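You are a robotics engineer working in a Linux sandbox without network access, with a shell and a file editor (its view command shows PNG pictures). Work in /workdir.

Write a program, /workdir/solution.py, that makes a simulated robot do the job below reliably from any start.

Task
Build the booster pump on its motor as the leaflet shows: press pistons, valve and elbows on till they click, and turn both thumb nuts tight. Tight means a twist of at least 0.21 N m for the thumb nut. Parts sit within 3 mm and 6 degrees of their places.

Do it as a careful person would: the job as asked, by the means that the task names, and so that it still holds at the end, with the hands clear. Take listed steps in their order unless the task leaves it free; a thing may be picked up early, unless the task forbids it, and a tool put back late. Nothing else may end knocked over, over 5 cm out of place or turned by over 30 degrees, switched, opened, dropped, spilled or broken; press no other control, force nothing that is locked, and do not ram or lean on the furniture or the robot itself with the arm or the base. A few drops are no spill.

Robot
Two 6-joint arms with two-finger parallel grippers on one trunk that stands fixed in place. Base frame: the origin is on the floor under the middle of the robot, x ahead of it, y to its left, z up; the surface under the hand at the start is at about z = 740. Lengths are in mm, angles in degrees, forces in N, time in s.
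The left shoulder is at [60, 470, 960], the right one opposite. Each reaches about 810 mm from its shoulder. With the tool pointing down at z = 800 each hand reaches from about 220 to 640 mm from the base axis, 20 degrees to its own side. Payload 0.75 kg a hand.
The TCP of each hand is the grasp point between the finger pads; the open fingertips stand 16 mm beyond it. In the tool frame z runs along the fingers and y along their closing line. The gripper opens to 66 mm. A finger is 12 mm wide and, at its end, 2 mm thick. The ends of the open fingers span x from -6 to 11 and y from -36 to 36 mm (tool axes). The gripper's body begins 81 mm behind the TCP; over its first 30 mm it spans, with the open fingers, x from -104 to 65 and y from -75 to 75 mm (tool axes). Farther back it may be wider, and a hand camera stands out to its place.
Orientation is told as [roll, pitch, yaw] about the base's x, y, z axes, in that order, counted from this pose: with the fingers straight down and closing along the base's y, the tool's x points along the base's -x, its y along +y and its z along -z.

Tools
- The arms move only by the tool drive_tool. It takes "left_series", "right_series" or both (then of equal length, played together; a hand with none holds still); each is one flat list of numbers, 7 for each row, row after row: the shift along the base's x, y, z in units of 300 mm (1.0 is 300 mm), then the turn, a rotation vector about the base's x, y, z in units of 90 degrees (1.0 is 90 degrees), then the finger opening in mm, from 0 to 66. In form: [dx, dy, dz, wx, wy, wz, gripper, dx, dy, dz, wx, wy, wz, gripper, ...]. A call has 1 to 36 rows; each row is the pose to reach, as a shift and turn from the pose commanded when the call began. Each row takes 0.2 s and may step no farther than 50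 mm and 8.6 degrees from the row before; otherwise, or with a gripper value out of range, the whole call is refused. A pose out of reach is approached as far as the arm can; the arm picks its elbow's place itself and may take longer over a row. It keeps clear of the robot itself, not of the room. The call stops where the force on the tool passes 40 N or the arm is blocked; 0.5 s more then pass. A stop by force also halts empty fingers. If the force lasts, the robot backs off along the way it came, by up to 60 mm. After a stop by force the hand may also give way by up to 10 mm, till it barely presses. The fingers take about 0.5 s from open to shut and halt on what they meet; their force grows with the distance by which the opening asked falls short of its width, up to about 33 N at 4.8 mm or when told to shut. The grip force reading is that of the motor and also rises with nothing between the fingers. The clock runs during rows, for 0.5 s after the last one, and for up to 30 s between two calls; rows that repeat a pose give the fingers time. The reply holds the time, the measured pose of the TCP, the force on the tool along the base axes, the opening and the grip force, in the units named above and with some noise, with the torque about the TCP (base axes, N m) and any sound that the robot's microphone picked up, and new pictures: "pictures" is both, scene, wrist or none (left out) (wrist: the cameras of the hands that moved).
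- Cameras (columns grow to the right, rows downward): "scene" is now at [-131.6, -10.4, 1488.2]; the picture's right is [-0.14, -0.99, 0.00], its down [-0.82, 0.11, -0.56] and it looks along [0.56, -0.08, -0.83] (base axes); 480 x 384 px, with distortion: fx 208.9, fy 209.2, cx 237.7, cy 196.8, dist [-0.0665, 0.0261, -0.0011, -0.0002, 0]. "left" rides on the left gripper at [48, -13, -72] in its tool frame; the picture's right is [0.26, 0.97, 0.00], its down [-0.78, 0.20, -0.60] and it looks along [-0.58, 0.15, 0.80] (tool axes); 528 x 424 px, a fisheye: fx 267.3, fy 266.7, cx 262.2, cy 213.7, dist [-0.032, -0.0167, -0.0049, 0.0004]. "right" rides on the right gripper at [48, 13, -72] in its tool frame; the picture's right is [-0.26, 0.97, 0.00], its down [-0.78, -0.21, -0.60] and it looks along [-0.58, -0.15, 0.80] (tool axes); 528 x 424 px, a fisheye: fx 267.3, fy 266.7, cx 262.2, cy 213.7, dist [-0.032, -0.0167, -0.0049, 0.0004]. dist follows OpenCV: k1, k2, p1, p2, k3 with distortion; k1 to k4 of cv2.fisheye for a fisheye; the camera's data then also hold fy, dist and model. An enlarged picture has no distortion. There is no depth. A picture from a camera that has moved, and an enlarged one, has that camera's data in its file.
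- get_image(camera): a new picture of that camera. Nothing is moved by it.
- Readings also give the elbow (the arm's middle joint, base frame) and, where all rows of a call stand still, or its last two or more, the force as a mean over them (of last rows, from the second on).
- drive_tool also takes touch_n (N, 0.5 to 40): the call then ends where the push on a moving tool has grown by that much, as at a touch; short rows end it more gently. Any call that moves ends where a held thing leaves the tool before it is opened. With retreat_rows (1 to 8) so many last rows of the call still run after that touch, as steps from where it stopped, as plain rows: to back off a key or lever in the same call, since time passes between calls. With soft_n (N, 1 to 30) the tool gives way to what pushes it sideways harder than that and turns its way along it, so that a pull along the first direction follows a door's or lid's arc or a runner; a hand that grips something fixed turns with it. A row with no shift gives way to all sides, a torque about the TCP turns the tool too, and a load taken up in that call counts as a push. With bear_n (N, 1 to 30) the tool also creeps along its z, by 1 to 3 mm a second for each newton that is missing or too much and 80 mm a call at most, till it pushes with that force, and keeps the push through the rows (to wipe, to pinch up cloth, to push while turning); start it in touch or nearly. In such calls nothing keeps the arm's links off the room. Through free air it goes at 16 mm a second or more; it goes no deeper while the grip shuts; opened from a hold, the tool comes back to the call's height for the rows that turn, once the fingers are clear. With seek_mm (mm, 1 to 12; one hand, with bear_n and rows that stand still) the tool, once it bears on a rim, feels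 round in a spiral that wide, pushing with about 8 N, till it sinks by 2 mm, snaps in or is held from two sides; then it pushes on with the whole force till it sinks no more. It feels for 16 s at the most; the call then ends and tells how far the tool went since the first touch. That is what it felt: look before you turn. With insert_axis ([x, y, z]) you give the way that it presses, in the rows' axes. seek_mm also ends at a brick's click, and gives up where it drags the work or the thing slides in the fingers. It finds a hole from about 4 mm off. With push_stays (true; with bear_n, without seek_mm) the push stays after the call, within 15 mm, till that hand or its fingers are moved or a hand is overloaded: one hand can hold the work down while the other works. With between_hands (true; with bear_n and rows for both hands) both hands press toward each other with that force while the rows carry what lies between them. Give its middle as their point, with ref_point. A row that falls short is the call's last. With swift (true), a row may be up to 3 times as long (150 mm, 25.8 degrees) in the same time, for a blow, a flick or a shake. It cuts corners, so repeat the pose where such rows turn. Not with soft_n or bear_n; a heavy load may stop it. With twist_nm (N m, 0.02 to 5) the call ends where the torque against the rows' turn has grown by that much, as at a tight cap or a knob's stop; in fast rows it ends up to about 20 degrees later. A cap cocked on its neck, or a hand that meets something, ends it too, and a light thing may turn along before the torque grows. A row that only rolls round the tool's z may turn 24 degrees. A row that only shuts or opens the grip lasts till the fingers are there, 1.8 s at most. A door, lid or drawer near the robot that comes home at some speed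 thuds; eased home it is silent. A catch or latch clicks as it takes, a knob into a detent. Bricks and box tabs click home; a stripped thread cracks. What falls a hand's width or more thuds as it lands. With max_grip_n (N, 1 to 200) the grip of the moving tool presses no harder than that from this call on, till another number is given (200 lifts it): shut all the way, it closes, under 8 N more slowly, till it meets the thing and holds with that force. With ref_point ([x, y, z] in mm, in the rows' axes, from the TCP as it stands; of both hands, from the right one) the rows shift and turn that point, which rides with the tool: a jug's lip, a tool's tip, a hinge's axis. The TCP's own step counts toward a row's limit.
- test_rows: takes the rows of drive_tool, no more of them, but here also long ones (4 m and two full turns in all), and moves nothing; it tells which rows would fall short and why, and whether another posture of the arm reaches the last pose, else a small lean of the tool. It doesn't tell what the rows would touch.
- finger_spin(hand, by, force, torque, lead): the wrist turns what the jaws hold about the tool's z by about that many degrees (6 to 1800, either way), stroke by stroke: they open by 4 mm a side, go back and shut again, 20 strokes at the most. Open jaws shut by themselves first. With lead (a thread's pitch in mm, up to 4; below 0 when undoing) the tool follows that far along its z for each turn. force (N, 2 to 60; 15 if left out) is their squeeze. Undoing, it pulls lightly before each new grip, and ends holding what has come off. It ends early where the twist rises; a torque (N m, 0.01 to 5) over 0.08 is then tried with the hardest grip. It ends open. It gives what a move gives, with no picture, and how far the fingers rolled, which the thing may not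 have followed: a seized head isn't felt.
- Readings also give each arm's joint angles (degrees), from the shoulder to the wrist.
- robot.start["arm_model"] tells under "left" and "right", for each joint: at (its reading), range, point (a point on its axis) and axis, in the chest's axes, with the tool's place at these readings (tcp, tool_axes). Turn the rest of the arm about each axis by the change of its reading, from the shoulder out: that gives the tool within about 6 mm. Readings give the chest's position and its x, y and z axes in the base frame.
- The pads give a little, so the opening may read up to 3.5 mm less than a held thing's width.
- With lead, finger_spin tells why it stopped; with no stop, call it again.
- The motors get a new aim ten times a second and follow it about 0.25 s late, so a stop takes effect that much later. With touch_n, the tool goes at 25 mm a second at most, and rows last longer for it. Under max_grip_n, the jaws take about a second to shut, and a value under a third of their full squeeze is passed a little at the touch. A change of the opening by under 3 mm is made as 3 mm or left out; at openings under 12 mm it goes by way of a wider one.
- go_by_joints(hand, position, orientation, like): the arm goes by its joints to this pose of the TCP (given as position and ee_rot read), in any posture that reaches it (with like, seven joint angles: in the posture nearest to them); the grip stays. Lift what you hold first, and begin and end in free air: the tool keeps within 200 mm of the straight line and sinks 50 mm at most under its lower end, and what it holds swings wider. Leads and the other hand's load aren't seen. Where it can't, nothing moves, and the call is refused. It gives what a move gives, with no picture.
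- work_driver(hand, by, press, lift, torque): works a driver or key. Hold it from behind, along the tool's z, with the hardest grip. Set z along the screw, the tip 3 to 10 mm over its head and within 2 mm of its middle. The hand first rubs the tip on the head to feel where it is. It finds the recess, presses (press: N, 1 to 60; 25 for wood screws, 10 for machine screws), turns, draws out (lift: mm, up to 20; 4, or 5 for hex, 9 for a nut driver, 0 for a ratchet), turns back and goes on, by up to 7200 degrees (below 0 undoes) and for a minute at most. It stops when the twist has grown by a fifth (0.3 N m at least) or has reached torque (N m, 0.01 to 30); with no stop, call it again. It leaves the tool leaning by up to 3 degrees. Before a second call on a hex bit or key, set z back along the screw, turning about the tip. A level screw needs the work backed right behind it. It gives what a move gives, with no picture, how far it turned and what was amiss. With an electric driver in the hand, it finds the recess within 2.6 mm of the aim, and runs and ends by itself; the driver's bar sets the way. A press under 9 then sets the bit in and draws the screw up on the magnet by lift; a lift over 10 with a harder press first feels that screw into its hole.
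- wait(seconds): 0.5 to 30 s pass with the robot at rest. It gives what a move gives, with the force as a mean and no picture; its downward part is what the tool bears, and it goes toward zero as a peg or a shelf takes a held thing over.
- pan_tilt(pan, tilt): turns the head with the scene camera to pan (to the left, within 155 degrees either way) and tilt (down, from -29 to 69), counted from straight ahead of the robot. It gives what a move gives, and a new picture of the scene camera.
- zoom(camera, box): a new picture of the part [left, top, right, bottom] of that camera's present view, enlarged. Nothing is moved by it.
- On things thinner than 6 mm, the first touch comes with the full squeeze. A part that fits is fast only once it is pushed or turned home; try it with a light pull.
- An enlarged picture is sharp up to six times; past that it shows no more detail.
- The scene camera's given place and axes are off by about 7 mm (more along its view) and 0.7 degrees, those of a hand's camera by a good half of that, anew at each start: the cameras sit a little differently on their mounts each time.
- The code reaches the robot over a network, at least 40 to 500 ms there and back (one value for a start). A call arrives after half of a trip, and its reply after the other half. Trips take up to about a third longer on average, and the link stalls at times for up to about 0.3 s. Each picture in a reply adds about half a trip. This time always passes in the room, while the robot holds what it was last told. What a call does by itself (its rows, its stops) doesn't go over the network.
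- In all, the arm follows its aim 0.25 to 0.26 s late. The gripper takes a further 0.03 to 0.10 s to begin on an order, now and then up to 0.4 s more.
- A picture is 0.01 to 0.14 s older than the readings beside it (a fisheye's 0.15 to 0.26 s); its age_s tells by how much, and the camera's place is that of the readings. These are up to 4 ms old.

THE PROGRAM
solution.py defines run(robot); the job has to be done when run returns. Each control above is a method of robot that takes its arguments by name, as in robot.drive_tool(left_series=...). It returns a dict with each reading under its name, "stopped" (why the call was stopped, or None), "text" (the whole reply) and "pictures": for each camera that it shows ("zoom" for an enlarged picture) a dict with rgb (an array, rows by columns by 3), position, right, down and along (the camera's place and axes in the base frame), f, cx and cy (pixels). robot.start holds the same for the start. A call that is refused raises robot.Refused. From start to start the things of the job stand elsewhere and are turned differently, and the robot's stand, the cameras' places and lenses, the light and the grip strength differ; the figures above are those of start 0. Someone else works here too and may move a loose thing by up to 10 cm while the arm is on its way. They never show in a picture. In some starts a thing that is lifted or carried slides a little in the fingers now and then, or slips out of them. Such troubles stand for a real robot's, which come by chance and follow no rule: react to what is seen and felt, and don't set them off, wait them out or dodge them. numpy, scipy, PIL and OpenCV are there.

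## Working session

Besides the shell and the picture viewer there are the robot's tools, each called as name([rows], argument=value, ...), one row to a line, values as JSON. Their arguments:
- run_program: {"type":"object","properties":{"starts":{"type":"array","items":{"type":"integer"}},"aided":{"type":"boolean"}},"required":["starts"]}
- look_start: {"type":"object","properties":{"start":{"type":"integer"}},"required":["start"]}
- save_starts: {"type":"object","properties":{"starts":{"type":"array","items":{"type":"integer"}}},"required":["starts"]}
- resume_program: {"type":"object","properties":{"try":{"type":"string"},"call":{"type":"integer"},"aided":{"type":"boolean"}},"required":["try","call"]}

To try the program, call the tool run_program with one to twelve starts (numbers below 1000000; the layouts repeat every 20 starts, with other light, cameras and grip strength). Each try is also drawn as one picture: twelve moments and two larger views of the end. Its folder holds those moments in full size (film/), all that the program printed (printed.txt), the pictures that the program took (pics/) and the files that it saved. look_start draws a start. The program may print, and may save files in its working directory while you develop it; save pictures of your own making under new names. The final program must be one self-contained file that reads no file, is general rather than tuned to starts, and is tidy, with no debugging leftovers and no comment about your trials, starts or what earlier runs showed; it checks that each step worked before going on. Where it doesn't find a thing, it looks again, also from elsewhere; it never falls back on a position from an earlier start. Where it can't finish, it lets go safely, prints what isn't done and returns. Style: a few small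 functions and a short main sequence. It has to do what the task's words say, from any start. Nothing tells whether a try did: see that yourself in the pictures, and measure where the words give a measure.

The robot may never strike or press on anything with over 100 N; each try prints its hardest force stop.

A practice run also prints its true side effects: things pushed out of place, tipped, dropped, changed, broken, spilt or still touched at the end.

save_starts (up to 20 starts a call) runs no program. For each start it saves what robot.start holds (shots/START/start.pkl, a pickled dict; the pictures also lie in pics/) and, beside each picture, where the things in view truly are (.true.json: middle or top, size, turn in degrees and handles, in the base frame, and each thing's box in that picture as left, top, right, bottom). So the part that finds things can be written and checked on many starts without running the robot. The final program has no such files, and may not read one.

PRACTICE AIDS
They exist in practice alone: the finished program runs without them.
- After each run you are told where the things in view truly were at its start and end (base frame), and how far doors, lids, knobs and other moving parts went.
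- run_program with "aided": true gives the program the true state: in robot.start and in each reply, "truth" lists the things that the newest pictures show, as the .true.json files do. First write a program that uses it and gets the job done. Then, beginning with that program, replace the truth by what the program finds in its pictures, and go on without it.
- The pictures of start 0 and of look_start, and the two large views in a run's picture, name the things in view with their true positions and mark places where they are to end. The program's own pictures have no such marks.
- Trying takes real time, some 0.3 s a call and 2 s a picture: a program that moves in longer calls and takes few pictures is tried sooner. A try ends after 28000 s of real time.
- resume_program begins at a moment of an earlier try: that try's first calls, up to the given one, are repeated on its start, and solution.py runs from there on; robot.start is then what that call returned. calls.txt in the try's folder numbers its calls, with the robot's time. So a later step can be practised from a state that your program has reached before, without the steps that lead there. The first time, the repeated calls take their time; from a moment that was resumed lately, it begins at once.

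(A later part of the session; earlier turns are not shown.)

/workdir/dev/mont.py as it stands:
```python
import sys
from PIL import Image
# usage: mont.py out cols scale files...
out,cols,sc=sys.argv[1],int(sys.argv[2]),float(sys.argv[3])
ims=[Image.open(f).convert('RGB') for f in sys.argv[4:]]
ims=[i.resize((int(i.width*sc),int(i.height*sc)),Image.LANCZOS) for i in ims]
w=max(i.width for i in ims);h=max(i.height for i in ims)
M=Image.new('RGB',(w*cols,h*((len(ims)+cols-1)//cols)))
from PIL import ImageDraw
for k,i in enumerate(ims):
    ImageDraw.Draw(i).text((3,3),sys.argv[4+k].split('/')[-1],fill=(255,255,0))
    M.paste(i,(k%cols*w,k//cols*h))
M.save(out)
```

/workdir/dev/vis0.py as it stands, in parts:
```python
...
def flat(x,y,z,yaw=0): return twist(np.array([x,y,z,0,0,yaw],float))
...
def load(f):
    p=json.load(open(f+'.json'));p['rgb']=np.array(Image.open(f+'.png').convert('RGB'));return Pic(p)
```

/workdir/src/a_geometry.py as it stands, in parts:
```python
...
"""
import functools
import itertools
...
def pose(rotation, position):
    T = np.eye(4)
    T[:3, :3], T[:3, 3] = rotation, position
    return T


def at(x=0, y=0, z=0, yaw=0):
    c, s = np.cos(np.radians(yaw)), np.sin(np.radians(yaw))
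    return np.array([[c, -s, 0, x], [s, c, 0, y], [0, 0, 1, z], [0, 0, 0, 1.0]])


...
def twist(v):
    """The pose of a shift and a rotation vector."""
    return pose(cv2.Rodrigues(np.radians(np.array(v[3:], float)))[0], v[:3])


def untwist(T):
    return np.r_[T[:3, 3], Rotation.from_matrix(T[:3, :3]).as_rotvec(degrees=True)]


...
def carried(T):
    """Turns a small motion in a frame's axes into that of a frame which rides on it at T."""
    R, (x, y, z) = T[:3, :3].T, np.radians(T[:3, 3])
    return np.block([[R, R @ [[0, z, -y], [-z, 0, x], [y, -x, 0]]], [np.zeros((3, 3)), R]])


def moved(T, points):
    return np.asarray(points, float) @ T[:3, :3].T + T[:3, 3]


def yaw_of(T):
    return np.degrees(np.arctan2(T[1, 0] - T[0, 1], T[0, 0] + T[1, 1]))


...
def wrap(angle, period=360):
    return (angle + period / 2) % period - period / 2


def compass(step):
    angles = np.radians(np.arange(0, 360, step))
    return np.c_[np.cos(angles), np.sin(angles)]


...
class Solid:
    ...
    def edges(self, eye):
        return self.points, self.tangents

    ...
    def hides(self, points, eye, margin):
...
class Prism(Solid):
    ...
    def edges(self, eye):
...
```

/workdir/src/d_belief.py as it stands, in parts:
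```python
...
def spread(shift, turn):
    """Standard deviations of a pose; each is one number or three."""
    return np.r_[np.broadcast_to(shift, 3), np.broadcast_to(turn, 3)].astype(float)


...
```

run_program(starts=[1,2,5,7,9,12,17,19])

```text
start 1: the program ran to its end; ended at 4 s after 8 calls; force stops 0; side effects: none; picture: runs/007_start1/film.png
truly, at the start (base frame, mm): pump motor middle [419.0, 19.0, 832.0], turned 150.0 degrees; cam bearing middle [360.0, -257.0, 750.0], turned -4.0 degrees; wobble plate middle [496.0, -304.0, 752.0], turned -4.0 degrees; drive housing middle [342.0, 333.0, 754.0], turned -10.0 degrees; diaphragm middle [323.0, 230.0, 756.0], turned -10.0 degrees; valve plate middle [466.0, 310.0, 754.0], turned -10.0 degrees; head gasket middle [447.0, 208.0, 753.0], turned -10.0 degrees; pump head middle [470.0, -228.0, 762.0], turned -4.0 degrees; piston middle [314.0, -202.0, 749.0], turned -94.0 degrees; piston middle [310.0, -254.0, 749.0], turned -94.0 degrees; piston middle [307.0, -306.0, 749.0], turned -94.0 degrees; piston middle [304.0, -358.0, 749.0], turned -94.0 degrees; outlet valve middle [364.0, -205.0, 750.0], turned -94.0 degrees; thumb nut middle [357.0, -309.0, 751.0], turned 86.0 degrees; pump elbow middle [420.0, -304.0, 761.0], turned -94.0 degrees; thumb nut middle [354.0, -361.0, 751.0], turned 86.0 degrees
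truly, at the end (base frame, mm): pump motor middle [419.0, 19.0, 832.0], turned 150.0 degrees; cam bearing middle [360.0, -257.0, 750.0], turned -4.0 degrees; wobble plate middle [496.0, -304.0, 752.0], turned -4.0 degrees; drive housing middle [342.0, 333.0, 754.0], turned -10.0 degrees; diaphragm middle [323.0, 230.0, 756.0], turned -10.0 degrees; valve plate middle [466.0, 310.0, 754.0], turned -10.0 degrees; head gasket middle [447.0, 208.0, 753.0], turned -10.0 degrees; pump head middle [470.0, -228.0, 762.0], turned -4.0 degrees; piston middle [314.0, -202.0, 749.0], turned -94.0 degrees; piston middle [310.0, -254.0, 749.0], turned -94.0 degrees; piston middle [307.0, -306.0, 749.0], turned -94.0 degrees; piston middle [304.0, -358.0, 749.0], turned -94.0 degrees; outlet valve middle [364.0, -205.0, 750.0], turned -94.0 degrees; thumb nut middle [357.0, -309.0, 751.0], turned 86.0 degrees; pump elbow middle [420.0, -304.0, 761.0], turned -94.0 degrees; thumb nut middle [354.0, -361.0, 751.0], turned 86.0 degrees
left [ 47.93 -11.87 -73.65 -31.12 -23.92  72.49] [ 47.91 -12.14 -73.8  -31.12 -23.94  72.54]
right [ 47.68  13.11 -72.33 -25.57 -33.28 100.84] [ 47.66  13.14 -72.51 -25.63 -33.29 100.87]
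[ 92.97863125 184.668426  ] [353.59968517 302.6544166 ] [3 2]

start 2: the program ran to its end; ended at 4 s after 8 calls; force stops 0; side effects: none; picture: runs/007_start2/film.png
truly, at the start (base frame, mm): pump motor middle [441.0, -65.0, 832.0], turned -1.0 degrees; cam bearing middle [465.0, -358.0, 750.0], turned 7.0 degrees; wobble plate middle [606.0, -379.0, 752.0], turned 7.0 degrees; drive housing middle [420.0, 235.0, 754.0], turned -1.0 degrees; diaphragm middle [419.0, 131.0, 756.0], turned -1.0 degrees; valve plate middle [546.0, 234.0, 754.0], turned -1.0 degrees; head gasket middle [545.0, 130.0, 753.0], turned -1.0 degrees; pump head middle [567.0, -309.0, 762.0], turned 7.0 degrees; piston middle [409.0, -312.0, 749.0], turned -83.0 degrees; piston middle [415.0, -364.0, 749.0], turned -83.0 degrees; piston middle [421.0, -416.0, 749.0], turned -83.0 degrees; piston middle [428.0, -467.0, 749.0], turned -83.0 degrees; outlet valve middle [458.0, -306.0, 750.0], turned -83.0 degrees; thumb nut middle [471.0, -409.0, 751.0], turned 97.0 degrees; pump elbow middle [532.0, -393.0, 761.0], turned -83.0 degrees; thumb nut middle [477.0, -461.0, 751.0], turned 97.0 degrees
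truly, at the end (base frame, mm): pump motor middle [441.0, -65.0, 832.0], turned -1.0 degrees; cam bearing middle [465.0, -358.0, 750.0], turned 7.0 degrees; wobble plate middle [606.0, -379.0, 752.0], turned 7.0 degrees; drive housing middle [420.0, 235.0, 754.0], turned -1.0 degrees; diaphragm middle [419.0, 131.0, 756.0], turned -1.0 degrees; valve plate middle [546.0, 234.0, 754.0], turned -1.0 degrees; head gasket middle [545.0, 130.0, 753.0], turned -1.0 degrees; pump head middle [567.0, -309.0, 762.0], turned 7.0 degrees; piston middle [409.0, -312.0, 749.0], turned -83.0 degrees; piston middle [415.0, -364.0, 749.0], turned -83.0 degrees; piston middle [421.0, -416.0, 749.0], turned -83.0 degrees; piston middle [428.0, -467.0, 749.0], turned -83.0 degrees; outlet valve middle [458.0, -306.0, 750.0], turned -83.0 degrees; thumb nut middle [471.0, -409.0, 751.0], turned 97.0 degrees; pump elbow middle [532.0, -393.0, 761.0], turned -83.0 degrees; thumb nut middle [477.0, -461.0, 751.0], turned 97.0 degrees
left [ 48.4  -13.49 -73.62 -31.2  -24.03  72.42] [ 48.65 -13.44 -74.1  -31.21 -23.95  72.4 ]
right [ 48.72  12.33 -72.9  -25.62 -33.4  100.82] [ 48.76  12.78 -72.75 -25.68 -33.41 100.77]
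[ 75.13165449 141.46287536] [320.9722461  286.17004602] [3 2]

start 5: the program ran to its end; ended at 4 s after 10 calls; force stops 0; side effects: none; picture: runs/007_start5/film.png
truly, at the start (base frame, mm): pump motor middle [525.0, -2.0, 832.0], turned 80.0 degrees; cam bearing middle [469.0, -264.0, 750.0], turned -3.0 degrees; wobble plate middle [605.0, -309.0, 752.0], turned -3.0 degrees; drive housing middle [441.0, 342.0, 754.0], turned -1.0 degrees; diaphragm middle [439.0, 238.0, 756.0], turned -1.0 degrees; valve plate middle [567.0, 340.0, 754.0], turned -1.0 degrees; head gasket middle [565.0, 236.0, 753.0], turned -1.0 degrees; pump head middle [578.0, -234.0, 762.0], turned -3.0 degrees; piston middle [421.0, -209.0, 749.0], turned -93.0 degrees; piston middle [419.0, -261.0, 749.0], turned -93.0 degrees; piston middle [416.0, -313.0, 749.0], turned -93.0 degrees; piston middle [413.0, -365.0, 749.0], turned -93.0 degrees; outlet valve middle [471.0, -212.0, 750.0], turned -93.0 degrees; thumb nut middle [466.0, -316.0, 751.0], turned 87.0 degrees; pump elbow middle [529.0, -310.0, 761.0], turned -93.0 degrees; thumb nut middle [463.0, -368.0, 751.0], turned 87.0 degrees
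truly, at the end (base frame, mm): pump motor middle [525.0, -2.0, 832.0], turned 80.0 degrees; cam bearing middle [469.0, -264.0, 750.0], turned -3.0 degrees; wobble plate middle [605.0, -309.0, 752.0], turned -3.0 degrees; drive housing middle [441.0, 342.0, 754.0], turned -1.0 degrees; diaphragm middle [439.0, 238.0, 756.0], turned -1.0 degrees; valve plate middle [567.0, 340.0, 754.0], turned -1.0 degrees; head gasket middle [565.0, 236.0, 753.0], turned -1.0 degrees; pump head middle [578.0, -234.0, 762.0], turned -3.0 degrees; piston middle [421.0, -209.0, 749.0], turned -93.0 degrees; piston middle [419.0, -261.0, 749.0], turned -93.0 degrees; piston middle [416.0, -313.0, 749.0], turned -93.0 degrees; piston middle [413.0, -365.0, 749.0], turned -93.0 degrees; outlet valve middle [471.0, -212.0, 750.0], turned -93.0 degrees; thumb nut middle [466.0, -316.0, 751.0], turned 87.0 degrees; pump elbow middle [529.0, -310.0, 761.0], turned -93.0 degrees; thumb nut middle [463.0, -368.0, 751.0], turned 87.0 degrees
left [ 47.99 -13.14 -73.47 -31.12 -24.04  72.37] [ 48.03 -13.31 -73.59 -31.19 -24.01  72.44]
right [ 48.26  12.33 -72.58 -25.67 -33.37 100.78] [ 48.65  12.55 -72.39 -25.62 -33.45 100.8 ]
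[117.26545225 115.71554036] [439.67028176 258.25146183] [4 2]

start 7: the program ran to its end; ended at 6 s after 10 calls; force stops 0; side effects: none; picture: runs/007_start7/film.png
truly, at the start (base frame, mm): pump motor middle [475.0, 16.0, 832.0], turned -105.0 degrees; cam bearing middle [401.0, -263.0, 750.0], turned 1.0 degrees; wobble plate middle [540.0, -298.0, 752.0], turned 1.0 degrees; drive housing middle [362.0, 319.0, 754.0], turned 5.0 degrees; diaphragm middle [370.0, 215.0, 756.0], turned 5.0 degrees; valve plate middle [488.0, 329.0, 754.0], turned 5.0 degrees; head gasket middle [496.0, 225.0, 753.0], turned 5.0 degrees; pump head middle [509.0, -225.0, 762.0], turned 1.0 degrees; piston middle [350.0, -212.0, 749.0], turned -89.0 degrees; piston middle [351.0, -264.0, 749.0], turned -89.0 degrees; piston middle [352.0, -316.0, 749.0], turned -89.0 degrees; piston middle [353.0, -368.0, 749.0], turned -89.0 degrees; outlet valve middle [400.0, -211.0, 750.0], turned -89.0 degrees; thumb nut middle [402.0, -315.0, 751.0], turned 91.0 degrees; pump elbow middle [465.0, -305.0, 761.0], turned -89.0 degrees; thumb nut middle [403.0, -367.0, 751.0], turned 91.0 degrees
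truly, at the end (base frame, mm): pump motor middle [475.0, 16.0, 832.0], turned -105.0 degrees; cam bearing middle [401.0, -263.0, 750.0], turned 1.0 degrees; wobble plate middle [540.0, -298.0, 752.0], turned 1.0 degrees; drive housing middle [362.0, 319.0, 754.0], turned 5.0 degrees; diaphragm middle [370.0, 215.0, 756.0], turned 5.0 degrees; valve plate middle [488.0, 329.0, 754.0], turned 5.0 degrees; head gasket middle [496.0, 225.0, 753.0], turned 5.0 degrees; pump head middle [509.0, -225.0, 762.0], turned 1.0 degrees; piston middle [350.0, -212.0, 749.0], turned -89.0 degrees; piston middle [351.0, -264.0, 749.0], turned -89.0 degrees; piston middle [352.0, -316.0, 749.0], turned -89.0 degrees; piston middle [353.0, -368.0, 749.0], turned -89.0 degrees; outlet valve middle [400.0, -211.0, 750.0], turned -89.0 degrees; thumb nut middle [402.0, -315.0, 751.0], turned 91.0 degrees; pump elbow middle [465.0, -305.0, 761.0], turned -89.0 degrees; thumb nut middle [403.0, -367.0, 751.0], turned 91.0 degrees
left [ 47.82 -13.17 -73.57 -31.18 -24.16  72.45] [ 47.66 -13.34 -73.79 -31.14 -24.09  72.5 ]
right [ 48.27  12.22 -72.69 -25.73 -33.6  100.83] [ 48.67  12.29 -72.37 -25.69 -33.5  100.75]
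[ 92.98606622 148.11047378] [434.10054258 275.77909194] [4 2]

start 9: the program ran to its end; ended at 9 s after 10 calls; force stops 0; side effects: none; picture: runs/007_start9/film.png
truly, at the start (base frame, mm): pump motor middle [430.0, -26.0, 832.0], turned -134.0 degrees; cam bearing middle [355.0, -259.0, 750.0], turned -3.0 degrees; wobble plate middle [490.0, -306.0, 752.0], turned -3.0 degrees; drive housing middle [310.0, 321.0, 754.0], turned 6.0 degrees; diaphragm middle [322.0, 218.0, 756.0], turned 6.0 degrees; valve plate middle [435.0, 335.0, 754.0], turned 6.0 degrees; head gasket middle [447.0, 232.0, 753.0], turned 6.0 degrees; pump head middle [465.0, -230.0, 762.0], turned -3.0 degrees; piston middle [308.0, -204.0, 749.0], turned -93.0 degrees; piston middle [305.0, -256.0, 749.0], turned -93.0 degrees; piston middle [302.0, -308.0, 749.0], turned -93.0 degrees; piston middle [299.0, -360.0, 749.0], turned -93.0 degrees; outlet valve middle [358.0, -207.0, 750.0], turned -93.0 degrees; thumb nut middle [352.0, -311.0, 751.0], turned 87.0 degrees; pump elbow middle [415.0, -306.0, 761.0], turned -93.0 degrees; thumb nut middle [349.0, -363.0, 751.0], turned 87.0 degrees
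truly, at the end (base frame, mm): pump motor middle [430.0, -26.0, 832.0], turned -134.0 degrees; cam bearing middle [355.0, -259.0, 750.0], turned -3.0 degrees; wobble plate middle [490.0, -306.0, 752.0], turned -3.0 degrees; drive housing middle [310.0, 321.0, 754.0], turned 6.0 degrees; diaphragm middle [322.0, 218.0, 756.0], turned 6.0 degrees; valve plate middle [435.0, 335.0, 754.0], turned 6.0 degrees; head gasket middle [447.0, 232.0, 753.0], turned 6.0 degrees; pump head middle [465.0, -230.0, 762.0], turned -3.0 degrees; piston middle [308.0, -204.0, 749.0], turned -93.0 degrees; piston middle [305.0, -256.0, 749.0], turned -93.0 degrees; piston middle [302.0, -308.0, 749.0], turned -93.0 degrees; piston middle [299.0, -360.0, 749.0], turned -93.0 degrees; outlet valve middle [358.0, -207.0, 750.0], turned -93.0 degrees; thumb nut middle [352.0, -311.0, 751.0], turned 87.0 degrees; pump elbow middle [415.0, -306.0, 761.0], turned -93.0 degrees; thumb nut middle [349.0, -363.0, 751.0], turned 87.0 degrees
left [ 47.82 -13.27 -72.97 -31.1  -23.94  72.49] [ 47.79 -13.04 -73.41 -31.06 -23.95  72.52]
right [ 48.3   12.43 -72.3  -25.56 -33.33 100.88] [ 48.14  12.72 -72.59 -25.6  -33.27 100.89]
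[100.31671692 141.53143947] [382.91804765 249.86715753] [4 2]

start 12: the program ran to its end; ended at 6 s after 8 calls; force stops 0; side effects: none; picture: runs/007_start12/film.png
truly, at the start (base frame, mm): pump motor middle [519.0, -68.0, 832.0], turned 20.0 degrees; cam bearing middle [467.0, -259.0, 750.0], turned -2.0 degrees; wobble plate middle [603.0, -303.0, 752.0], turned -2.0 degrees; drive housing middle [434.0, 341.0, 754.0], turned -2.0 degrees; diaphragm middle [430.0, 237.0, 756.0], turned -2.0 degrees; valve plate middle [560.0, 336.0, 754.0], turned -2.0 degrees; head gasket middle [556.0, 232.0, 753.0], turned -2.0 degrees; pump head middle [577.0, -228.0, 762.0], turned -2.0 degrees; piston middle [419.0, -205.0, 749.0], turned -92.0 degrees; piston middle [417.0, -257.0, 749.0], turned -92.0 degrees; piston middle [415.0, -309.0, 749.0], turned -92.0 degrees; piston middle [413.0, -361.0, 749.0], turned -92.0 degrees; outlet valve middle [469.0, -207.0, 750.0], turned -92.0 degrees; thumb nut middle [465.0, -311.0, 751.0], turned 88.0 degrees; pump elbow middle [528.0, -305.0, 761.0], turned -92.0 degrees; thumb nut middle [463.0, -363.0, 751.0], turned 88.0 degrees
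truly, at the end (base frame, mm): pump motor middle [519.0, -68.0, 832.0], turned 20.0 degrees; cam bearing middle [467.0, -259.0, 750.0], turned -2.0 degrees; wobble plate middle [603.0, -303.0, 752.0], turned -2.0 degrees; drive housing middle [434.0, 341.0, 754.0], turned -2.0 degrees; diaphragm middle [430.0, 237.0, 756.0], turned -2.0 degrees; valve plate middle [560.0, 336.0, 754.0], turned -2.0 degrees; head gasket middle [556.0, 232.0, 753.0], turned -2.0 degrees; pump head middle [577.0, -228.0, 762.0], turned -2.0 degrees; piston middle [419.0, -205.0, 749.0], turned -92.0 degrees; piston middle [417.0, -257.0, 749.0], turned -92.0 degrees; piston middle [415.0, -309.0, 749.0], turned -92.0 degrees; piston middle [413.0, -361.0, 749.0], turned -92.0 degrees; outlet valve middle [469.0, -207.0, 750.0], turned -92.0 degrees; thumb nut middle [465.0, -311.0, 751.0], turned 88.0 degrees; pump elbow middle [528.0, -305.0, 761.0], turned -92.0 degrees; thumb nut middle [463.0, -363.0, 751.0], turned 88.0 degrees
left [ 48.09 -13.36 -73.66 -31.19 -23.97  72.42] [ 47.87 -13.56 -73.46 -31.14 -23.95  72.43]
right [ 48.37  12.62 -72.85 -25.73 -33.28 100.73] [ 48.56  12.42 -72.42 -25.63 -33.34 100.79]
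[ 86.5943206  167.57324914] [352.12629605 292.4369683 ] [3 2]

start 17: the program ran to its end; ended at 4 s after 10 calls; force stops 0; side effects: none; picture: runs/007_start17/film.png
truly, at the start (base frame, mm): pump motor middle [532.0, -151.0, 832.0], turned 92.0 degrees; cam bearing middle [459.0, -363.0, 750.0], turned 3.0 degrees; wobble plate middle [598.0, -393.0, 752.0], turned 3.0 degrees; drive housing middle [411.0, 210.0, 754.0], turned 12.0 degrees; diaphragm middle [434.0, 109.0, 756.0], turned 12.0 degrees; valve plate middle [534.0, 237.0, 754.0], turned 12.0 degrees; head gasket middle [557.0, 136.0, 753.0], turned 12.0 degrees; pump head middle [565.0, -321.0, 762.0], turned 3.0 degrees; piston middle [406.0, -314.0, 749.0], turned -87.0 degrees; piston middle [409.0, -366.0, 749.0], turned -87.0 degrees; piston middle [411.0, -418.0, 749.0], turned -87.0 degrees; piston middle [414.0, -469.0, 749.0], turned -87.0 degrees; outlet valve middle [456.0, -311.0, 750.0], turned -87.0 degrees; thumb nut middle [461.0, -415.0, 751.0], turned 93.0 degrees; pump elbow middle [524.0, -402.0, 761.0], turned -87.0 degrees; thumb nut middle [464.0, -467.0, 751.0], turned 93.0 degrees
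truly, at the end (base frame, mm): pump motor middle [532.0, -151.0, 832.0], turned 92.0 degrees; cam bearing middle [459.0, -363.0, 750.0], turned 3.0 degrees; wobble plate middle [598.0, -393.0, 752.0], turned 3.0 degrees; drive housing middle [411.0, 210.0, 754.0], turned 12.0 degrees; diaphragm middle [434.0, 109.0, 756.0], turned 12.0 degrees; valve plate middle [534.0, 237.0, 754.0], turned 12.0 degrees; head gasket middle [557.0, 136.0, 753.0], turned 12.0 degrees; pump head middle [565.0, -321.0, 762.0], turned 3.0 degrees; piston middle [406.0, -314.0, 749.0], turned -87.0 degrees; piston middle [409.0, -366.0, 749.0], turned -87.0 degrees; piston middle [411.0, -418.0, 749.0], turned -87.0 degrees; piston middle [414.0, -469.0, 749.0], turned -87.0 degrees; outlet valve middle [456.0, -311.0, 750.0], turned -87.0 degrees; thumb nut middle [461.0, -415.0, 751.0], turned 93.0 degrees; pump elbow middle [524.0, -402.0, 761.0], turned -87.0 degrees; thumb nut middle [464.0, -467.0, 751.0], turned 93.0 degrees
left [ 47.5  -12.86 -73.74 -31.11 -24.01  72.35] [ 47.52 -12.78 -74.04 -31.07 -23.94  72.42]
right [ 47.71  12.07 -72.77 -25.69 -33.33 100.73] [ 48.06  12.44 -72.61 -25.62 -33.4  100.76]
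[ 90.24560629 169.72183527] [368.90463287 288.3733015 ] [4 2]

start 19: the program ran to its end; ended at 5 s after 10 calls; force stops 0; side effects: none; picture: runs/007_start19/film.png
truly, at the start (base frame, mm): pump motor middle [526.0, -143.0, 832.0], turned -76.0 degrees; cam bearing middle [461.0, -352.0, 750.0], turned 3.0 degrees; wobble plate middle [601.0, -382.0, 752.0], turned 3.0 degrees; drive housing middle [403.0, 223.0, 754.0], turned 3.0 degrees; diaphragm middle [409.0, 119.0, 756.0], turned 3.0 degrees; valve plate middle [529.0, 229.0, 754.0], turned 3.0 degrees; head gasket middle [535.0, 125.0, 753.0], turned 3.0 degrees; pump head middle [567.0, -310.0, 762.0], turned 3.0 degrees; piston middle [409.0, -302.0, 749.0], turned -87.0 degrees; piston middle [411.0, -354.0, 749.0], turned -87.0 degrees; piston middle [414.0, -406.0, 749.0], turned -87.0 degrees; piston middle [417.0, -458.0, 749.0], turned -87.0 degrees; outlet valve middle [459.0, -300.0, 750.0], turned -87.0 degrees; thumb nut middle [464.0, -403.0, 751.0], turned 93.0 degrees; pump elbow middle [527.0, -391.0, 761.0], turned -87.0 degrees; thumb nut middle [467.0, -455.0, 751.0], turned 93.0 degrees
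truly, at the end (base frame, mm): pump motor middle [526.0, -143.0, 832.0], turned -76.0 degrees; cam bearing middle [461.0, -352.0, 750.0], turned 3.0 degrees; wobble plate middle [601.0, -382.0, 752.0], turned 3.0 degrees; drive housing middle [403.0, 223.0, 754.0], turned 3.0 degrees; diaphragm middle [409.0, 119.0, 756.0], turned 3.0 degrees; valve plate middle [529.0, 229.0, 754.0], turned 3.0 degrees; head gasket middle [535.0, 125.0, 753.0], turned 3.0 degrees; pump head middle [567.0, -310.0, 762.0], turned 3.0 degrees; piston middle [409.0, -302.0, 749.0], turned -87.0 degrees; piston middle [411.0, -354.0, 749.0], turned -87.0 degrees; piston middle [414.0, -406.0, 749.0], turned -87.0 degrees; piston middle [417.0, -458.0, 749.0], turned -87.0 degrees; outlet valve middle [459.0, -300.0, 750.0], turned -87.0 degrees; thumb nut middle [464.0, -403.0, 751.0], turned 93.0 degrees; pump elbow middle [527.0, -391.0, 761.0], turned -87.0 degrees; thumb nut middle [467.0, -455.0, 751.0], turned 93.0 degrees
left [ 48.67 -11.9  -73.47 -31.11 -24.03  72.54] [ 48.45 -11.84 -73.66 -31.14 -23.95  72.58]
right [ 47.89  13.49 -72.56 -25.56 -33.38 100.92] [ 48.08  13.41 -72.68 -25.62 -33.39 100.92]
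[119.49165063 130.24348501] [399.00519045 237.3459939 ] [4 2]
```

```bash
cd /workdir && for f in runs/007_start5/pics/*zoom.json; do python3 -c "
import json,sys
print(json.load(open('$f')))"; done | cut -c1-330; python3 dev/mont.py /tmp/a.png 4 0.72 runs/007_start{1,2,12}/pics/008_zoom.png runs/007_start{5,7,9,17,19}/pics/010_zoom.png
```

```text
{'position': [-131.9, 10.5, 1487.9], 'right': [0.1381, -0.9904, 0.0], 'down': [-0.8192, -0.1142, -0.562], 'along': [0.5566, 0.0776, -0.8271], 'f': 1161.4, 'cx': 620.3, 'cy': 408.1, 'age_s': 0.038}
{'position': [-131.9, 10.5, 1487.9], 'right': [0.1381, -0.9904, 0.0], 'down': [-0.8192, -0.1142, -0.562], 'along': [0.5566, 0.0776, -0.8271], 'f': 1163.4, 'cx': 620.5, 'cy': 68.5, 'age_s': 0.021}
{'position': [-131.9, 10.5, 1487.9], 'right': [0.1381, -0.9904, 0.0], 'down': [-0.8192, -0.1142, -0.562], 'along': [0.5566, 0.0776, -0.8271], 'f': 1184.0, 'cx': 237.3, 'cy': 409.9, 'age_s': 0.038}
{'position': [-131.9, 10.5, 1487.9], 'right': [0.1381, -0.9904, 0.0], 'down': [-0.8192, -0.1142, -0.562], 'along': [0.5566, 0.0776, -0.8271], 'f': 1186.0, 'cx': 237.3, 'cy': 68.0, 'age_s': 0.021}
{'position': [-131.9, 10.5, 1487.9], 'right': [0.1381, -0.9904, 0.0], 'down': [-0.8192, -0.1142, -0.562], 'along': [0.5566, 0.0776, -0.8271], 'f': 1160.5, 'cx': -145.1, 'cy': 407.9, 'age_s': 0.028}
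{'position': [-131.9, 10.5, 1487.9], 'right': [0.1381, -0.9904, 0.0], 'down': [-0.8192, -0.1142, -0.562], 'along': [0.5566, 0.0776, -0.8271], 'f': 1161.4, 'cx': -145.3, 'cy': 68.5, 'age_s': 0.021}
{'position': [-131.9, 10.5, 1487.9], 'right': [0.1381, -0.9904, 0.0], 'down': [-0.8192, -0.1142, -0.562], 'along': [0.5566, 0.0776, -0.8271], 'f': 1117.1, 'cx': -507.9, 'cy': 402.7, 'age_s': 0.028}
{'position': [-131.9, 10.5, 1487.9], 'right': [0.1381, -0.9904, 0.0], 'down': [-0.8192, -0.1142, -0.562], 'along': [0.5566, 0.0776, -0.8271], 'f': 1116.2, 'cx': -507.5, 'cy': 70.5, 'age_s': 0.045}
{'position': [-131.9, 10.5, 1487.9], 'right': [0.1381, -0.9904, 0.0], 'down': [-0.8192, -0.1142, -0.562], 'along': [0.5566, 0.0776, -0.8271], 'f': 969.2, 'cx': 190.5, 'cy': 542.8, 'age_s': 0.038}Traceback (most recent call last):
  File "/workdir/dev/mont.py", line 5, in <module>
    ims=[Image.open(f).convert('RGB') for f in sys.argv[4:]]
         ~~~~~~~~~~^^^
    fp = builtins.open(filename, "rb")
FileNotFoundError: [Errno 2] No such file or directory: 'runs/007_start12/pics/008_zoom.png'
```

View /tmp/a.png

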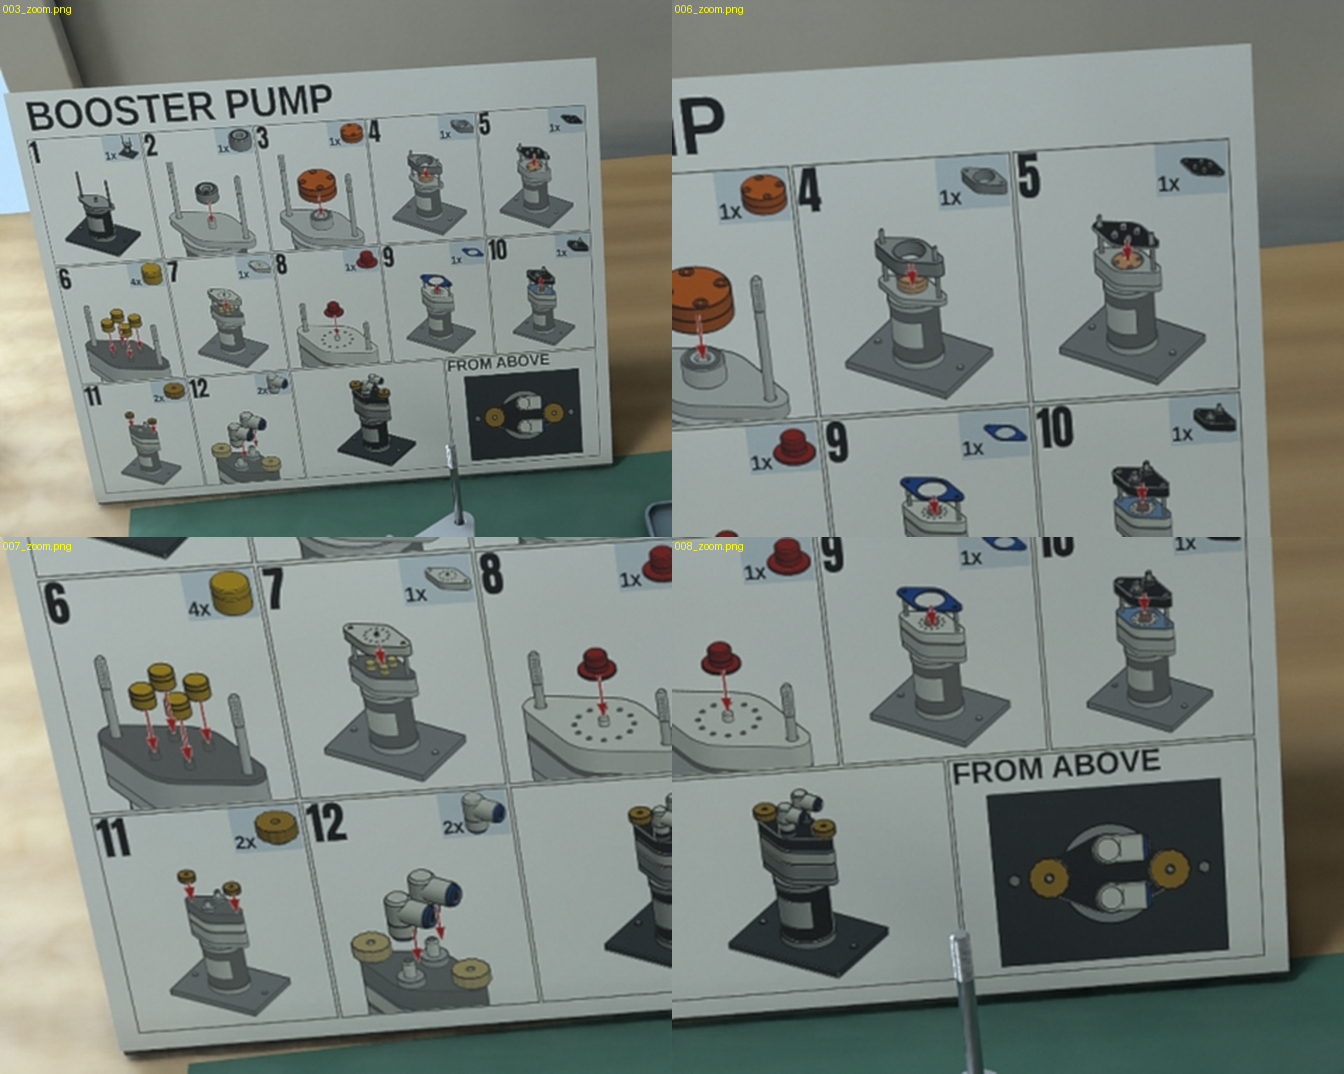

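```bash
cd /workdir && cat runs/007_start12/calls.txt | cut -c1-150; ls runs/007_start12/pics | tr '\n' ' '; python3 dev/mont.py /tmp/a.png 4 0.72 $(for n in 1 2 5 7 9 12 17 19; do ls runs/007_start$n/pics/*zoom.png | tail -1; done)
```

```text
1 3.2 s drive_tool
2 3.6 s zoom
3 3.9 s zoom
4 4.3 s zoom
5 4.6 s zoom
6 5.0 s zoom
7 5.3 s zoom
8 5.6 s zoom
000_left.json 000_left.png 000_right.json 000_right.png 000_scene.json 000_scene.png 001_left.json 001_left.png 001_right.json 001_right.png 002_zoom.json 002_zoom.png 003_zoom.json 003_zoom.png 004_zoom.json 004_zoom.png 005_zoom.json 005_zoom.png 006_zoom.json 006_zoom.png 007_zoom.json 007_zoom.png 009_zoom.json 009_zoom.png 
```

View /tmp/a.png

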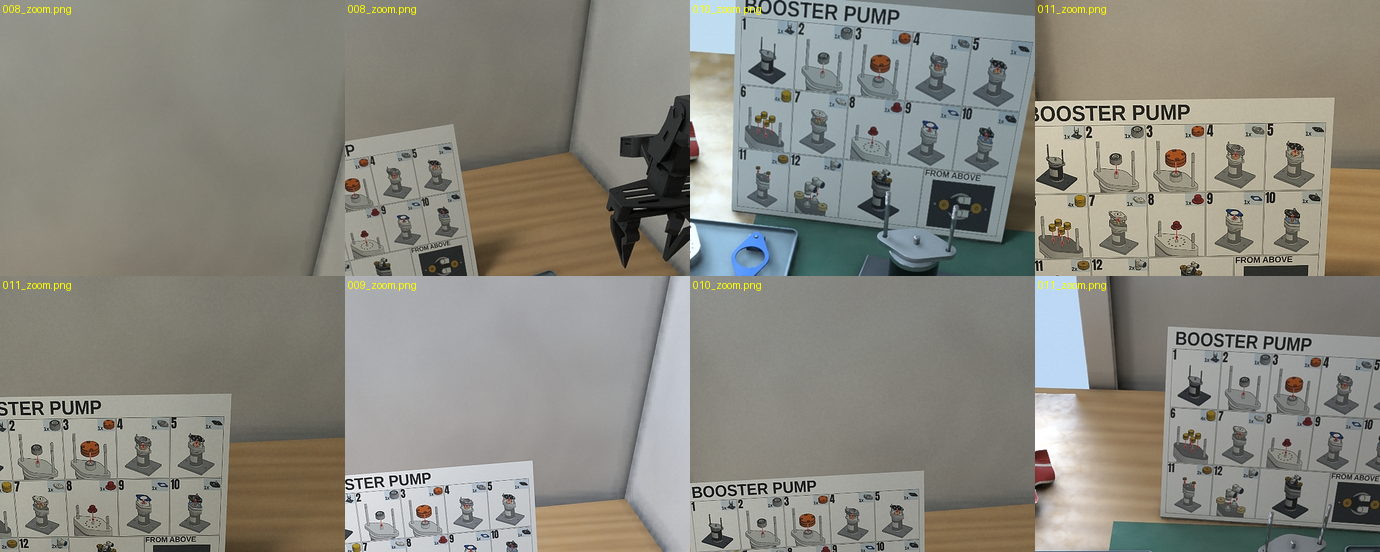

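```bash
cd /workdir && cat > src/e_vision.py <<'E'
# ---------------------------------------------------------------- pictures

def camera_pose(data):
    axes = np.array([data["right"], data["down"], data["along"]]).T
    return pose(Rotation.from_matrix(axes).as_matrix(), data["position"])


class Picture:
    """A picture without distortion, and how well shapes fit it. Poses are in the camera's frame."""
    WAYS = compass(22.5)[:8]

    def __init__(self, rgb, f, cx, cy):
        self.f, self.middle = f, np.array([cx, cy])
        self.image = cv2.GaussianBlur(rgb.astype(np.float32), (0, 0), .7)
        self.size = np.array(rgb.shape[1::-1])
        self.maps = {}

    def pixels(self, points):
        return points[..., :2] / points[..., 2:] * self.f + self.middle

    def sample(self, uv):
        uv = uv.astype(np.float32)
        return cv2.remap(self.image, uv[..., 0], uv[..., 1], cv2.INTER_CUBIC, borderMode=cv2.BORDER_REPLICATE)

    def in_view(self, points, T, solids, others, border=4):
        """Which points of a shape at T are in the picture and hidden neither by it nor by others."""
        ahead, eye = moved(T, points), inv(T)[:3, 3]
        uv = self.pixels(ahead)
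        seen = (ahead[:, 2] > 15) & ((uv > border) & (uv < self.size - 1 - border)).all(1)
        for solid in solids:
            seen[seen] = ~solid.hides(points[seen], eye, -.25)
        for place, shape, margin in others:
            back = inv(place)
            for solid in shape:
                seen[seen] = ~solid.hides(moved(back, ahead[seen]), back[:3, 3], margin)
        return seen

    def outline(self, solids, T, others=(), border=4):
        """The points and directions of the edges in view."""
        points, tangents = (np.vstack(each) for each in zip(*(s.edges(inv(T)[:3, 3]) for s in solids)))
        seen = self.in_view(points, T, solids, others, border)
        return points[seen], tangents[seen]

    def project(self, points, tangents, T):
        uv = self.pixels(moved(T, points))
        along = self.pixels(moved(T, points + .05 * tangents)) - uv
        return uv, along[:, ::-1] * [1, -1] / (norm(along, axis=1)[:, None] + 1e-12)

    def nearest_edges(self, uv, normals, reach):
        """How far along each normal an edge lies, and how strong it is."""
        steps = np.arange(-reach - 1.5, reach + 1.6, .5)
        line, aside = uv[:, None] + steps[:, None] * normals[:, None], (normals[:, ::-1] * [1.2, -1.2])[:, None]
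        left, middle, right = (self.sample(line + k * aside) for k in (-1, 0, 1))
        profile = (left + middle + right) / 3
        slope = norm(profile[:, 2:] - profile[:, :-2], axis=2)
        before, peak, after, steps = slope[:, :-2], slope[:, 1:-1], slope[:, 2:], steps[2:-2]
        is_edge = (peak >= before) & (peak > after) & (peak > 2.5) & (peak > .7 * norm(left - right, axis=2)[:, 2:-2])
        merit = is_edge * np.sqrt(peak) * np.exp(-1.5 * (steps / reach) ** 2)
        best = np.arange(len(uv)), merit.argmax(1)
        bulge = np.minimum(before - 2 * peak + after, -1e-6)[best]
        return steps[best[1]] + np.clip(.25 * (before - after)[best] / bulge, -.5, .5), (peak * is_edge)[best]

    def edge_maps(self, shrink):
        """For each of eight ways: how much the shrunk picture has an edge across it."""
        if shrink not in self.maps:
            image = cv2.GaussianBlur(self.image, (0, 0), .5 * shrink)[::shrink, ::shrink]
            gx, gy = cv2.Sobel(image, -1, 1, 0) / 8, cv2.Sobel(image, -1, 0, 1) / 8
            slopes = np.array([norm(gx * c + gy * s, axis=2) for c, s in self.WAYS], np.float32)
            nearby = cv2.GaussianBlur(slopes.max(0), (0, 0), 2)
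            clear = np.clip((slopes - np.roll(slopes, 4, 0)) / (nearby + 3), 0, 1)
            self.maps[shrink] = [np.pad(cv2.GaussianBlur(m, (0, 0), .8), 100, constant_values=.1) for m in clear]
        return self.maps[shrink]

    def shift_scores(self, uv, normals, reach, shrink):
        """How well edges at uv fit when shifted by up to reach; gives the shifts and their scores."""
        maps, r = self.edge_maps(shrink), int(min(np.ceil(reach / shrink), 48))
        ways = np.abs(normals @ self.WAYS.T).argmax(1)
        corners = np.clip((uv / shrink).round().astype(int), -50, self.size // shrink + 50) + 100 - r
        total = np.zeros((2 * r + 1, 2 * r + 1), np.float32)
        for way, (x, y) in zip(ways.tolist(), corners.tolist()):
            total += maps[way][y:y + 2 * r + 1, x:x + 2 * r + 1]
        return np.dstack(np.mgrid[-r:r + 1, -r:r + 1][::-1]) * shrink, total / max(len(uv), 1)

    def slopes(self, points, T):
        """How the pixels of some points move with the pose."""
        return np.stack([self.pixels(moved(T @ twist(step), points)) - self.pixels(moved(T, points))
                         for step in np.eye(6) * 1e-3], -1) * 1e3

    def guesses(self, solids, T, cov, others):
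        """The likeliest poses near T, from random ones each shifted over the picture."""
        points, tangents = self.outline(solids, T, others, border=-20)
        if len(points) < 12:
            return []
        points, tangents = (a[::1 + len(points) // 150] for a in (points, tangents))
        slopes = self.slopes(points, T)
        H = slopes.mean(0)
        scatter = H @ cov @ H.T + np.eye(2)
        gain = cov @ H.T @ inv(scatter)
        rest = cov - gain @ H @ cov
        reach, warp = 3.5 * np.sqrt(np.trace(scatter)), np.sqrt(np.einsum("nij,jk,nik->", slopes, rest, slopes) / len(points))
        shrink = int(np.clip(max(reach / 48, warp / 4, self.f / T[2, 3] / 4) + .7, 1, 6))
        random, found = np.random.default_rng(0), []
        for i in range(int(np.clip(6 * (warp / shrink) ** 2, 1, 120))):
            step = random.multivariate_normal(np.zeros(6), rest, check_valid="ignore") * (i > 0)
            shifts, scores = self.shift_scores(*self.project(points, tangents, T @ twist(step)), reach, shrink)
            scores -= .006 * ((shifts @ inv(scatter)) * shifts).sum(2)
            for _ in range(2):
                best = np.unravel_index(scores.argmax(), scores.shape)
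                found.append((scores[best], T @ twist(step + gain @ shifts[best])))
                scores[norm(shifts - shifts[best], axis=2) < 3.5 * shrink] = -1
        found.sort(key=lambda each: -each[0])
        return [(guess, 3 * shrink) for score, guess in found[:6] if score > .7 * found[0][0]]

    def refine(self, solids, start, reach, T, cov, others=()):
        """Fits a shape's edges from a start; T and cov are what is known beforehand."""
        prior, pose_now = inv(cov + 1e-6 * np.eye(6)), start
        close = max(1, .2 * self.f / T[2, 3])
        for turn, reach in enumerate(np.geomspace(max(reach, 2.5 * close), 2 * close, 6)):
            if turn % 3 == 0:
                points, tangents = self.outline(solids, pose_now, others)
            if len(points) < 12:
                return Fit(T, 0, 0, None, None)
            uv, normals = self.project(points, tangents, pose_now)
            offsets, strength = self.nearest_edges(uv, normals, reach)
            J, step = np.einsum("ni,nij->nj", normals, self.slopes(points, pose_now)), np.zeros(6)
            away = untwist(inv(T) @ pose_now)
            for _ in range(4):
                miss = offsets - J @ step
                weight = np.minimum(strength / 12, 1) / (1 + (miss / (.3 * reach)) ** 2) ** 2 / close ** 2
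                step = solve(J.T * weight @ J + prior, J.T @ (weight * offsets) - prior @ away)
            pose_now = pose_now @ twist(step)
        share, information = np.mean((strength > 0) & (abs(miss) < close)), J.T * weight @ J
        surprise = (away + step) @ prior @ (away + step)
        pull = information @ away + J.T @ (weight * offsets)
        return Fit(pose_now, share, share - .004 * surprise, *self.temper(information, pull, points, pose_now))

    def temper(self, information, pull, points, T):
        """Allows for the shapes being slightly off, which tells most along the line of sight."""
        middle = points.mean(0)
        size = 2 * np.sqrt(points.var(0).sum())
        sight = inv(T)[:3, 3] - middle
        errors = np.c_[np.diag(spread(.08, 8 / size + .03)), np.r_[sight * .25 / size, 0, 0, 0]]
        errors = carried(at(*-middle)) @ errors
        softer = inv(np.eye(6) + information @ errors @ errors.T)
        return softer @ information, softer @ pull

    def fit(self, solids, T, cov, others=()):
        fits = [self.refine(solids, guess, reach, T, cov, others) for guess, reach in self.guesses(solids, T, cov, others)]
        return max(fits, key=lambda fit: fit.merit, default=Fit(T, 0, 0, None, None))

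    def colours(self, points, T, solids, others=()):
        points = points[self.in_view(points, T, solids, others)]
        return self.sample(self.pixels(moved(T, points))[None])[0] if len(points) else np.zeros((0, 3))


Fit = collections.namedtuple("Fit", "T share merit information pull")


def stitched(tiles):
    """One picture from several enlargements by a camera that stood still."""
    f = min(tile["f"] for tile in tiles)
    lows = np.array([-np.array([t["cx"], t["cy"]]) * f / t["f"] for t in tiles])
    highs = lows + [np.array(t["rgb"].shape[1::-1]) * f / t["f"] for t in tiles]
    middle, size = -lows.min(0), np.ptp(np.vstack([lows, highs]), axis=0).astype(int).tolist()
    total = 0
    for tile, low in zip(tiles, lows):
        fade = np.outer(*(np.bartlett(n) for n in tile["rgb"].shape[:2]))[..., None] ** 2
        warp = np.c_[np.eye(2) * f / tile["f"], low + middle]
        total = total + cv2.warpAffine(np.dstack([tile["rgb"] * fade, fade]), warp, size)
    return Picture(total[..., :3] / (total[..., 3:] + 1e-12), f, *middle)


def search(picture, camera, kind, place, radius):
    """Fits of a kind of part that stands upright within about radius of a place, in any turn."""
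    view, z = inv(camera), TABLE_Z + kind.rests
    found, cells = [], int(np.ceil(np.max(radius) / 70))
    scale = picture.f / moved(view, [*place, z])[2]
    shrink = int(np.clip(scale * np.interp(kind.radius, (7, 50), (.9, 1.6)) + .5, 1, 6))
    for x, y in itertools.product(*(m + r * ((np.arange(n) + .5) * 2 / n - 1) for m, r in zip(place, radius)
                                    for n in [int(np.ceil(r / 65))])):
        for yaw in np.arange(0, kind.period or 1, np.interp(kind.radius, (20, 50), (15, 7.5))):
            T = view @ at(x, y, z, yaw)
            points, tangents = picture.outline(kind.solids, T, border=-80)
            if len(points) < 12:
                continue
            uv, normals = picture.project(*(a[::1 + len(points) // 100] for a in (points, tangents)), T)
            shifts, scores = picture.shift_scores(uv, normals, 75 * picture.f / T[2, 3], shrink)
            peaks = np.flatnonzero(scores == cv2.dilate(scores, np.ones((9, 9))))
            for i in peaks[np.argsort(-scores.flat[peaks])[:4]]:
                ray = camera[:3, :3] @ [*(picture.pixels(T[:3, 3]) + shifts.reshape(-1, 2)[i] - picture.middle), picture.f]
                found.append((scores.flat[i], camera[:3, 3] + ray * (z - camera[2, 3]) / ray[2], yaw))
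    kept = []
    for score, spot, yaw in sorted(found, key=lambda each: -each[0]):
        if len(kept) < 24 and all(norm(spot - T[:3, 3]) > 8 or abs(wrap(yaw - yaw_of(T), kind.period or 1)) > 25 for T in kept):
            kept.append(at(*spot, yaw))
    cov = np.diag(spread((8, 8, 6), (1, 1, 6)) ** 2)
    return [picture.refine(kind.solids, view @ T, 3 * shrink, view @ T, cov) for T in kept]


E
sed -i 's/^import functools/import collections\nimport functools/' src/a_geometry.py
cat > dev/lib.py <<'E'
import glob,pickle,json,sys,time,os
from PIL import Image
for _f in sorted(glob.glob('/workdir/src/*.py')): exec(compile(open(_f).read(),_f,'exec'))
np.set_printoptions(precision=2,suppress=True,linewidth=200)
def loadpic(f):
    f=f.rsplit('.',1)[0];p=json.load(open(f+'.json'));p['rgb']=np.array(Image.open(f+'.png').convert('RGB'));return p
def overlay(im,pic,solids,T,others=(),sc=1):
    P,t=pic.outline(solids,T,others)
    if not len(P): return
    uv,n=pic.project(P,t,T);close=max(1,.2*pic.f/T[2,3]);d,g=pic.nearest_edges(uv,n,2*close)
    for u,ok in zip(uv,(g>0)&(abs(d)<close)): cv2.circle(im,tuple((((u+.5)*sc-.5)*16).astype(int).tolist()),14,(0,255,0) if ok else (255,0,0),-1,cv2.LINE_AA,4)
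def canvas(pic,sc=1): return cv2.resize(pic.image.clip(0,255).astype(np.uint8),None,fx=sc,fy=sc,interpolation=cv2.INTER_CUBIC)
def save(name,ims,cols):
    h=max(i.shape[0] for i in ims);w=max(i.shape[1] for i in ims);M=np.zeros((h*((len(ims)+cols-1)//cols),w*cols,3),np.uint8)
    for k,i in enumerate(ims): M[k//cols*h:k//cols*h+i.shape[0],k%cols*w:k%cols*w+i.shape[1]]=i
    cv2.imwrite(name,M[...,::-1])
KINDS=[MOTOR,BEARING,WOBBLE,HOUSING,DIAPHRAGM,PISTON,VALVE_PLATE,VALVE,GASKET,HEAD,NUT,ELBOW]
def truths(n): return json.load(open(f'/workdir/shots/{n%20}/pics/000_scene.true.json'))['things']
E
cat > dev/v1.py <<'E'
from lib import *
out=[]
for n in map(int,sys.argv[1:]):
    tiles=[loadpic(f) for f in sorted(glob.glob(f'/workdir/runs/007_start{n}/pics/*zoom.png'))[:-1]]
    pic=stitched(tiles);C=camera_pose(tiles[0]);im=canvas(pic);tr=truths(n)
    for k in KINDS:
        t0=time.time();fits=sorted(search(pic,C,k,(470,-50),(250,510)),key=lambda f:-f.merit);s=''
        for f in fits:
            T=C@f.T;ok=any(k.name in t['name'] and norm(T[:2,3]-t['centre'][:2])<22 and abs(wrap(yaw_of(T)-t['yaw'],k.period or 1))<8 for t in tr)
            out.append((n,k.name,ok,f.share,[(c,pic.colours(p,f.T,k.solids)) for c,p in k.paint]))
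            if ok: overlay(im,pic,k.solids,f.T)
            if ok or len(s)<30: s+=f' {f.share:.2f}'+('*' if ok else '')
        print(n,k.name,round(time.time()-t0,1),s)
    save(f'/tmp/m{n}.png',[im],1)
pickle.dump(out,open(f'/tmp/v1_{sys.argv[1]}.pkl','wb'))
E
cd dev && export OMP_NUM_THREADS=1 && (python3 v1.py 5 > /tmp/o1 2>&1 & python3 v1.py 17; wait; cat /tmp/o1)
```

```text
17 motor 4.0  0.90* 0.53* 0.48* 0.44 0.31 0.31
17 cam bearing 0.5  0.85* 0.54 0.54 0.51 0.49 0.45
17 wobble plate 0.4  0.92* 0.58 0.58 0.39 0.40 0.39 0.32*
17 drive housing 0.7  0.98* 0.91 0.66 0.64 0.54 0.50
17 diaphragm 1.3  0.82* 0.66 0.65 0.62 0.59 0.35
17 piston 0.1  0.93* 0.92* 0.90* 0.76 0.69 0.64
17 valve plate 1.0  0.95* 0.64 0.62 0.60 0.60 0.33
17 outlet valve 0.2  0.67 0.66 0.65 0.63 0.62 0.61
17 head gasket 0.7  1.00 1.00* 0.74 0.72 0.52 0.52
17 pump head 1.5  0.89* 0.56 0.51 0.52 0.51 0.40
17 thumb nut 0.2  0.95* 0.94* 0.52 0.51 0.49 0.48
17 elbow 1.1  0.67* 0.63 0.53 0.52 0.51 0.49
5 motor 3.8  0.80* 0.42 0.41 0.29 0.26 0.26
5 cam bearing 0.5  0.77* 0.49 0.42 0.38 0.38 0.38
5 wobble plate 0.4  0.92 0.56 0.55 0.36* 0.33 0.31
5 drive housing 0.7  0.98* 0.91 0.67 0.67 0.61 0.50
5 diaphragm 1.3  0.65 0.62 0.62* 0.59 0.43 0.33
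5 piston 0.1  0.81* 0.79* 0.70* 0.61 0.59 0.55
5 valve plate 1.0  0.95* 0.63 0.61 0.58 0.57 0.31
5 outlet valve 0.1  0.87* 0.63 0.58 0.53 0.53 0.49
5 head gasket 0.7  1.00 0.98* 0.70 0.53 0.50 0.43
5 pump head 1.5  0.85* 0.51 0.47 0.46 0.43 0.37
5 thumb nut 0.2  0.81* 0.80* 0.52 0.44 0.43 0.42
5 elbow 1.1  0.71 0.67 0.56 0.50 0.48 0.47
```

```bash
cd /workdir && python3 dev/mont.py /tmp/a.png 1 0.9 /tmp/m5.png /tmp/m17.png; python3 -c "
import json
for t in json.load(open('shots/5/pics/000_scene.true.json'))['things']: print(t['name'],t['centre'],t['yaw'])"
```

```text
pump motor [525.0, -2.0, 832.0] 80.0
cam bearing [469.0, -264.0, 750.0] -3.0
wobble plate [605.0, -309.0, 752.0] -3.0
drive housing [441.0, 342.0, 754.0] -1.0
diaphragm [439.0, 238.0, 756.0] -1.0
valve plate [567.0, 340.0, 754.0] -1.0
head gasket [565.0, 236.0, 753.0] -1.0
pump head [578.0, -234.0, 762.0] -3.0
piston [421.0, -209.0, 749.0] -93.0
piston [419.0, -261.0, 749.0] -93.0
piston [416.0, -313.0, 749.0] -93.0
piston [413.0, -365.0, 749.0] -93.0
outlet valve [471.0, -212.0, 750.0] -93.0
thumb nut [466.0, -316.0, 751.0] 87.0
pump elbow [529.0, -310.0, 761.0] -93.0
thumb nut [463.0, -368.0, 751.0] 87.0
```

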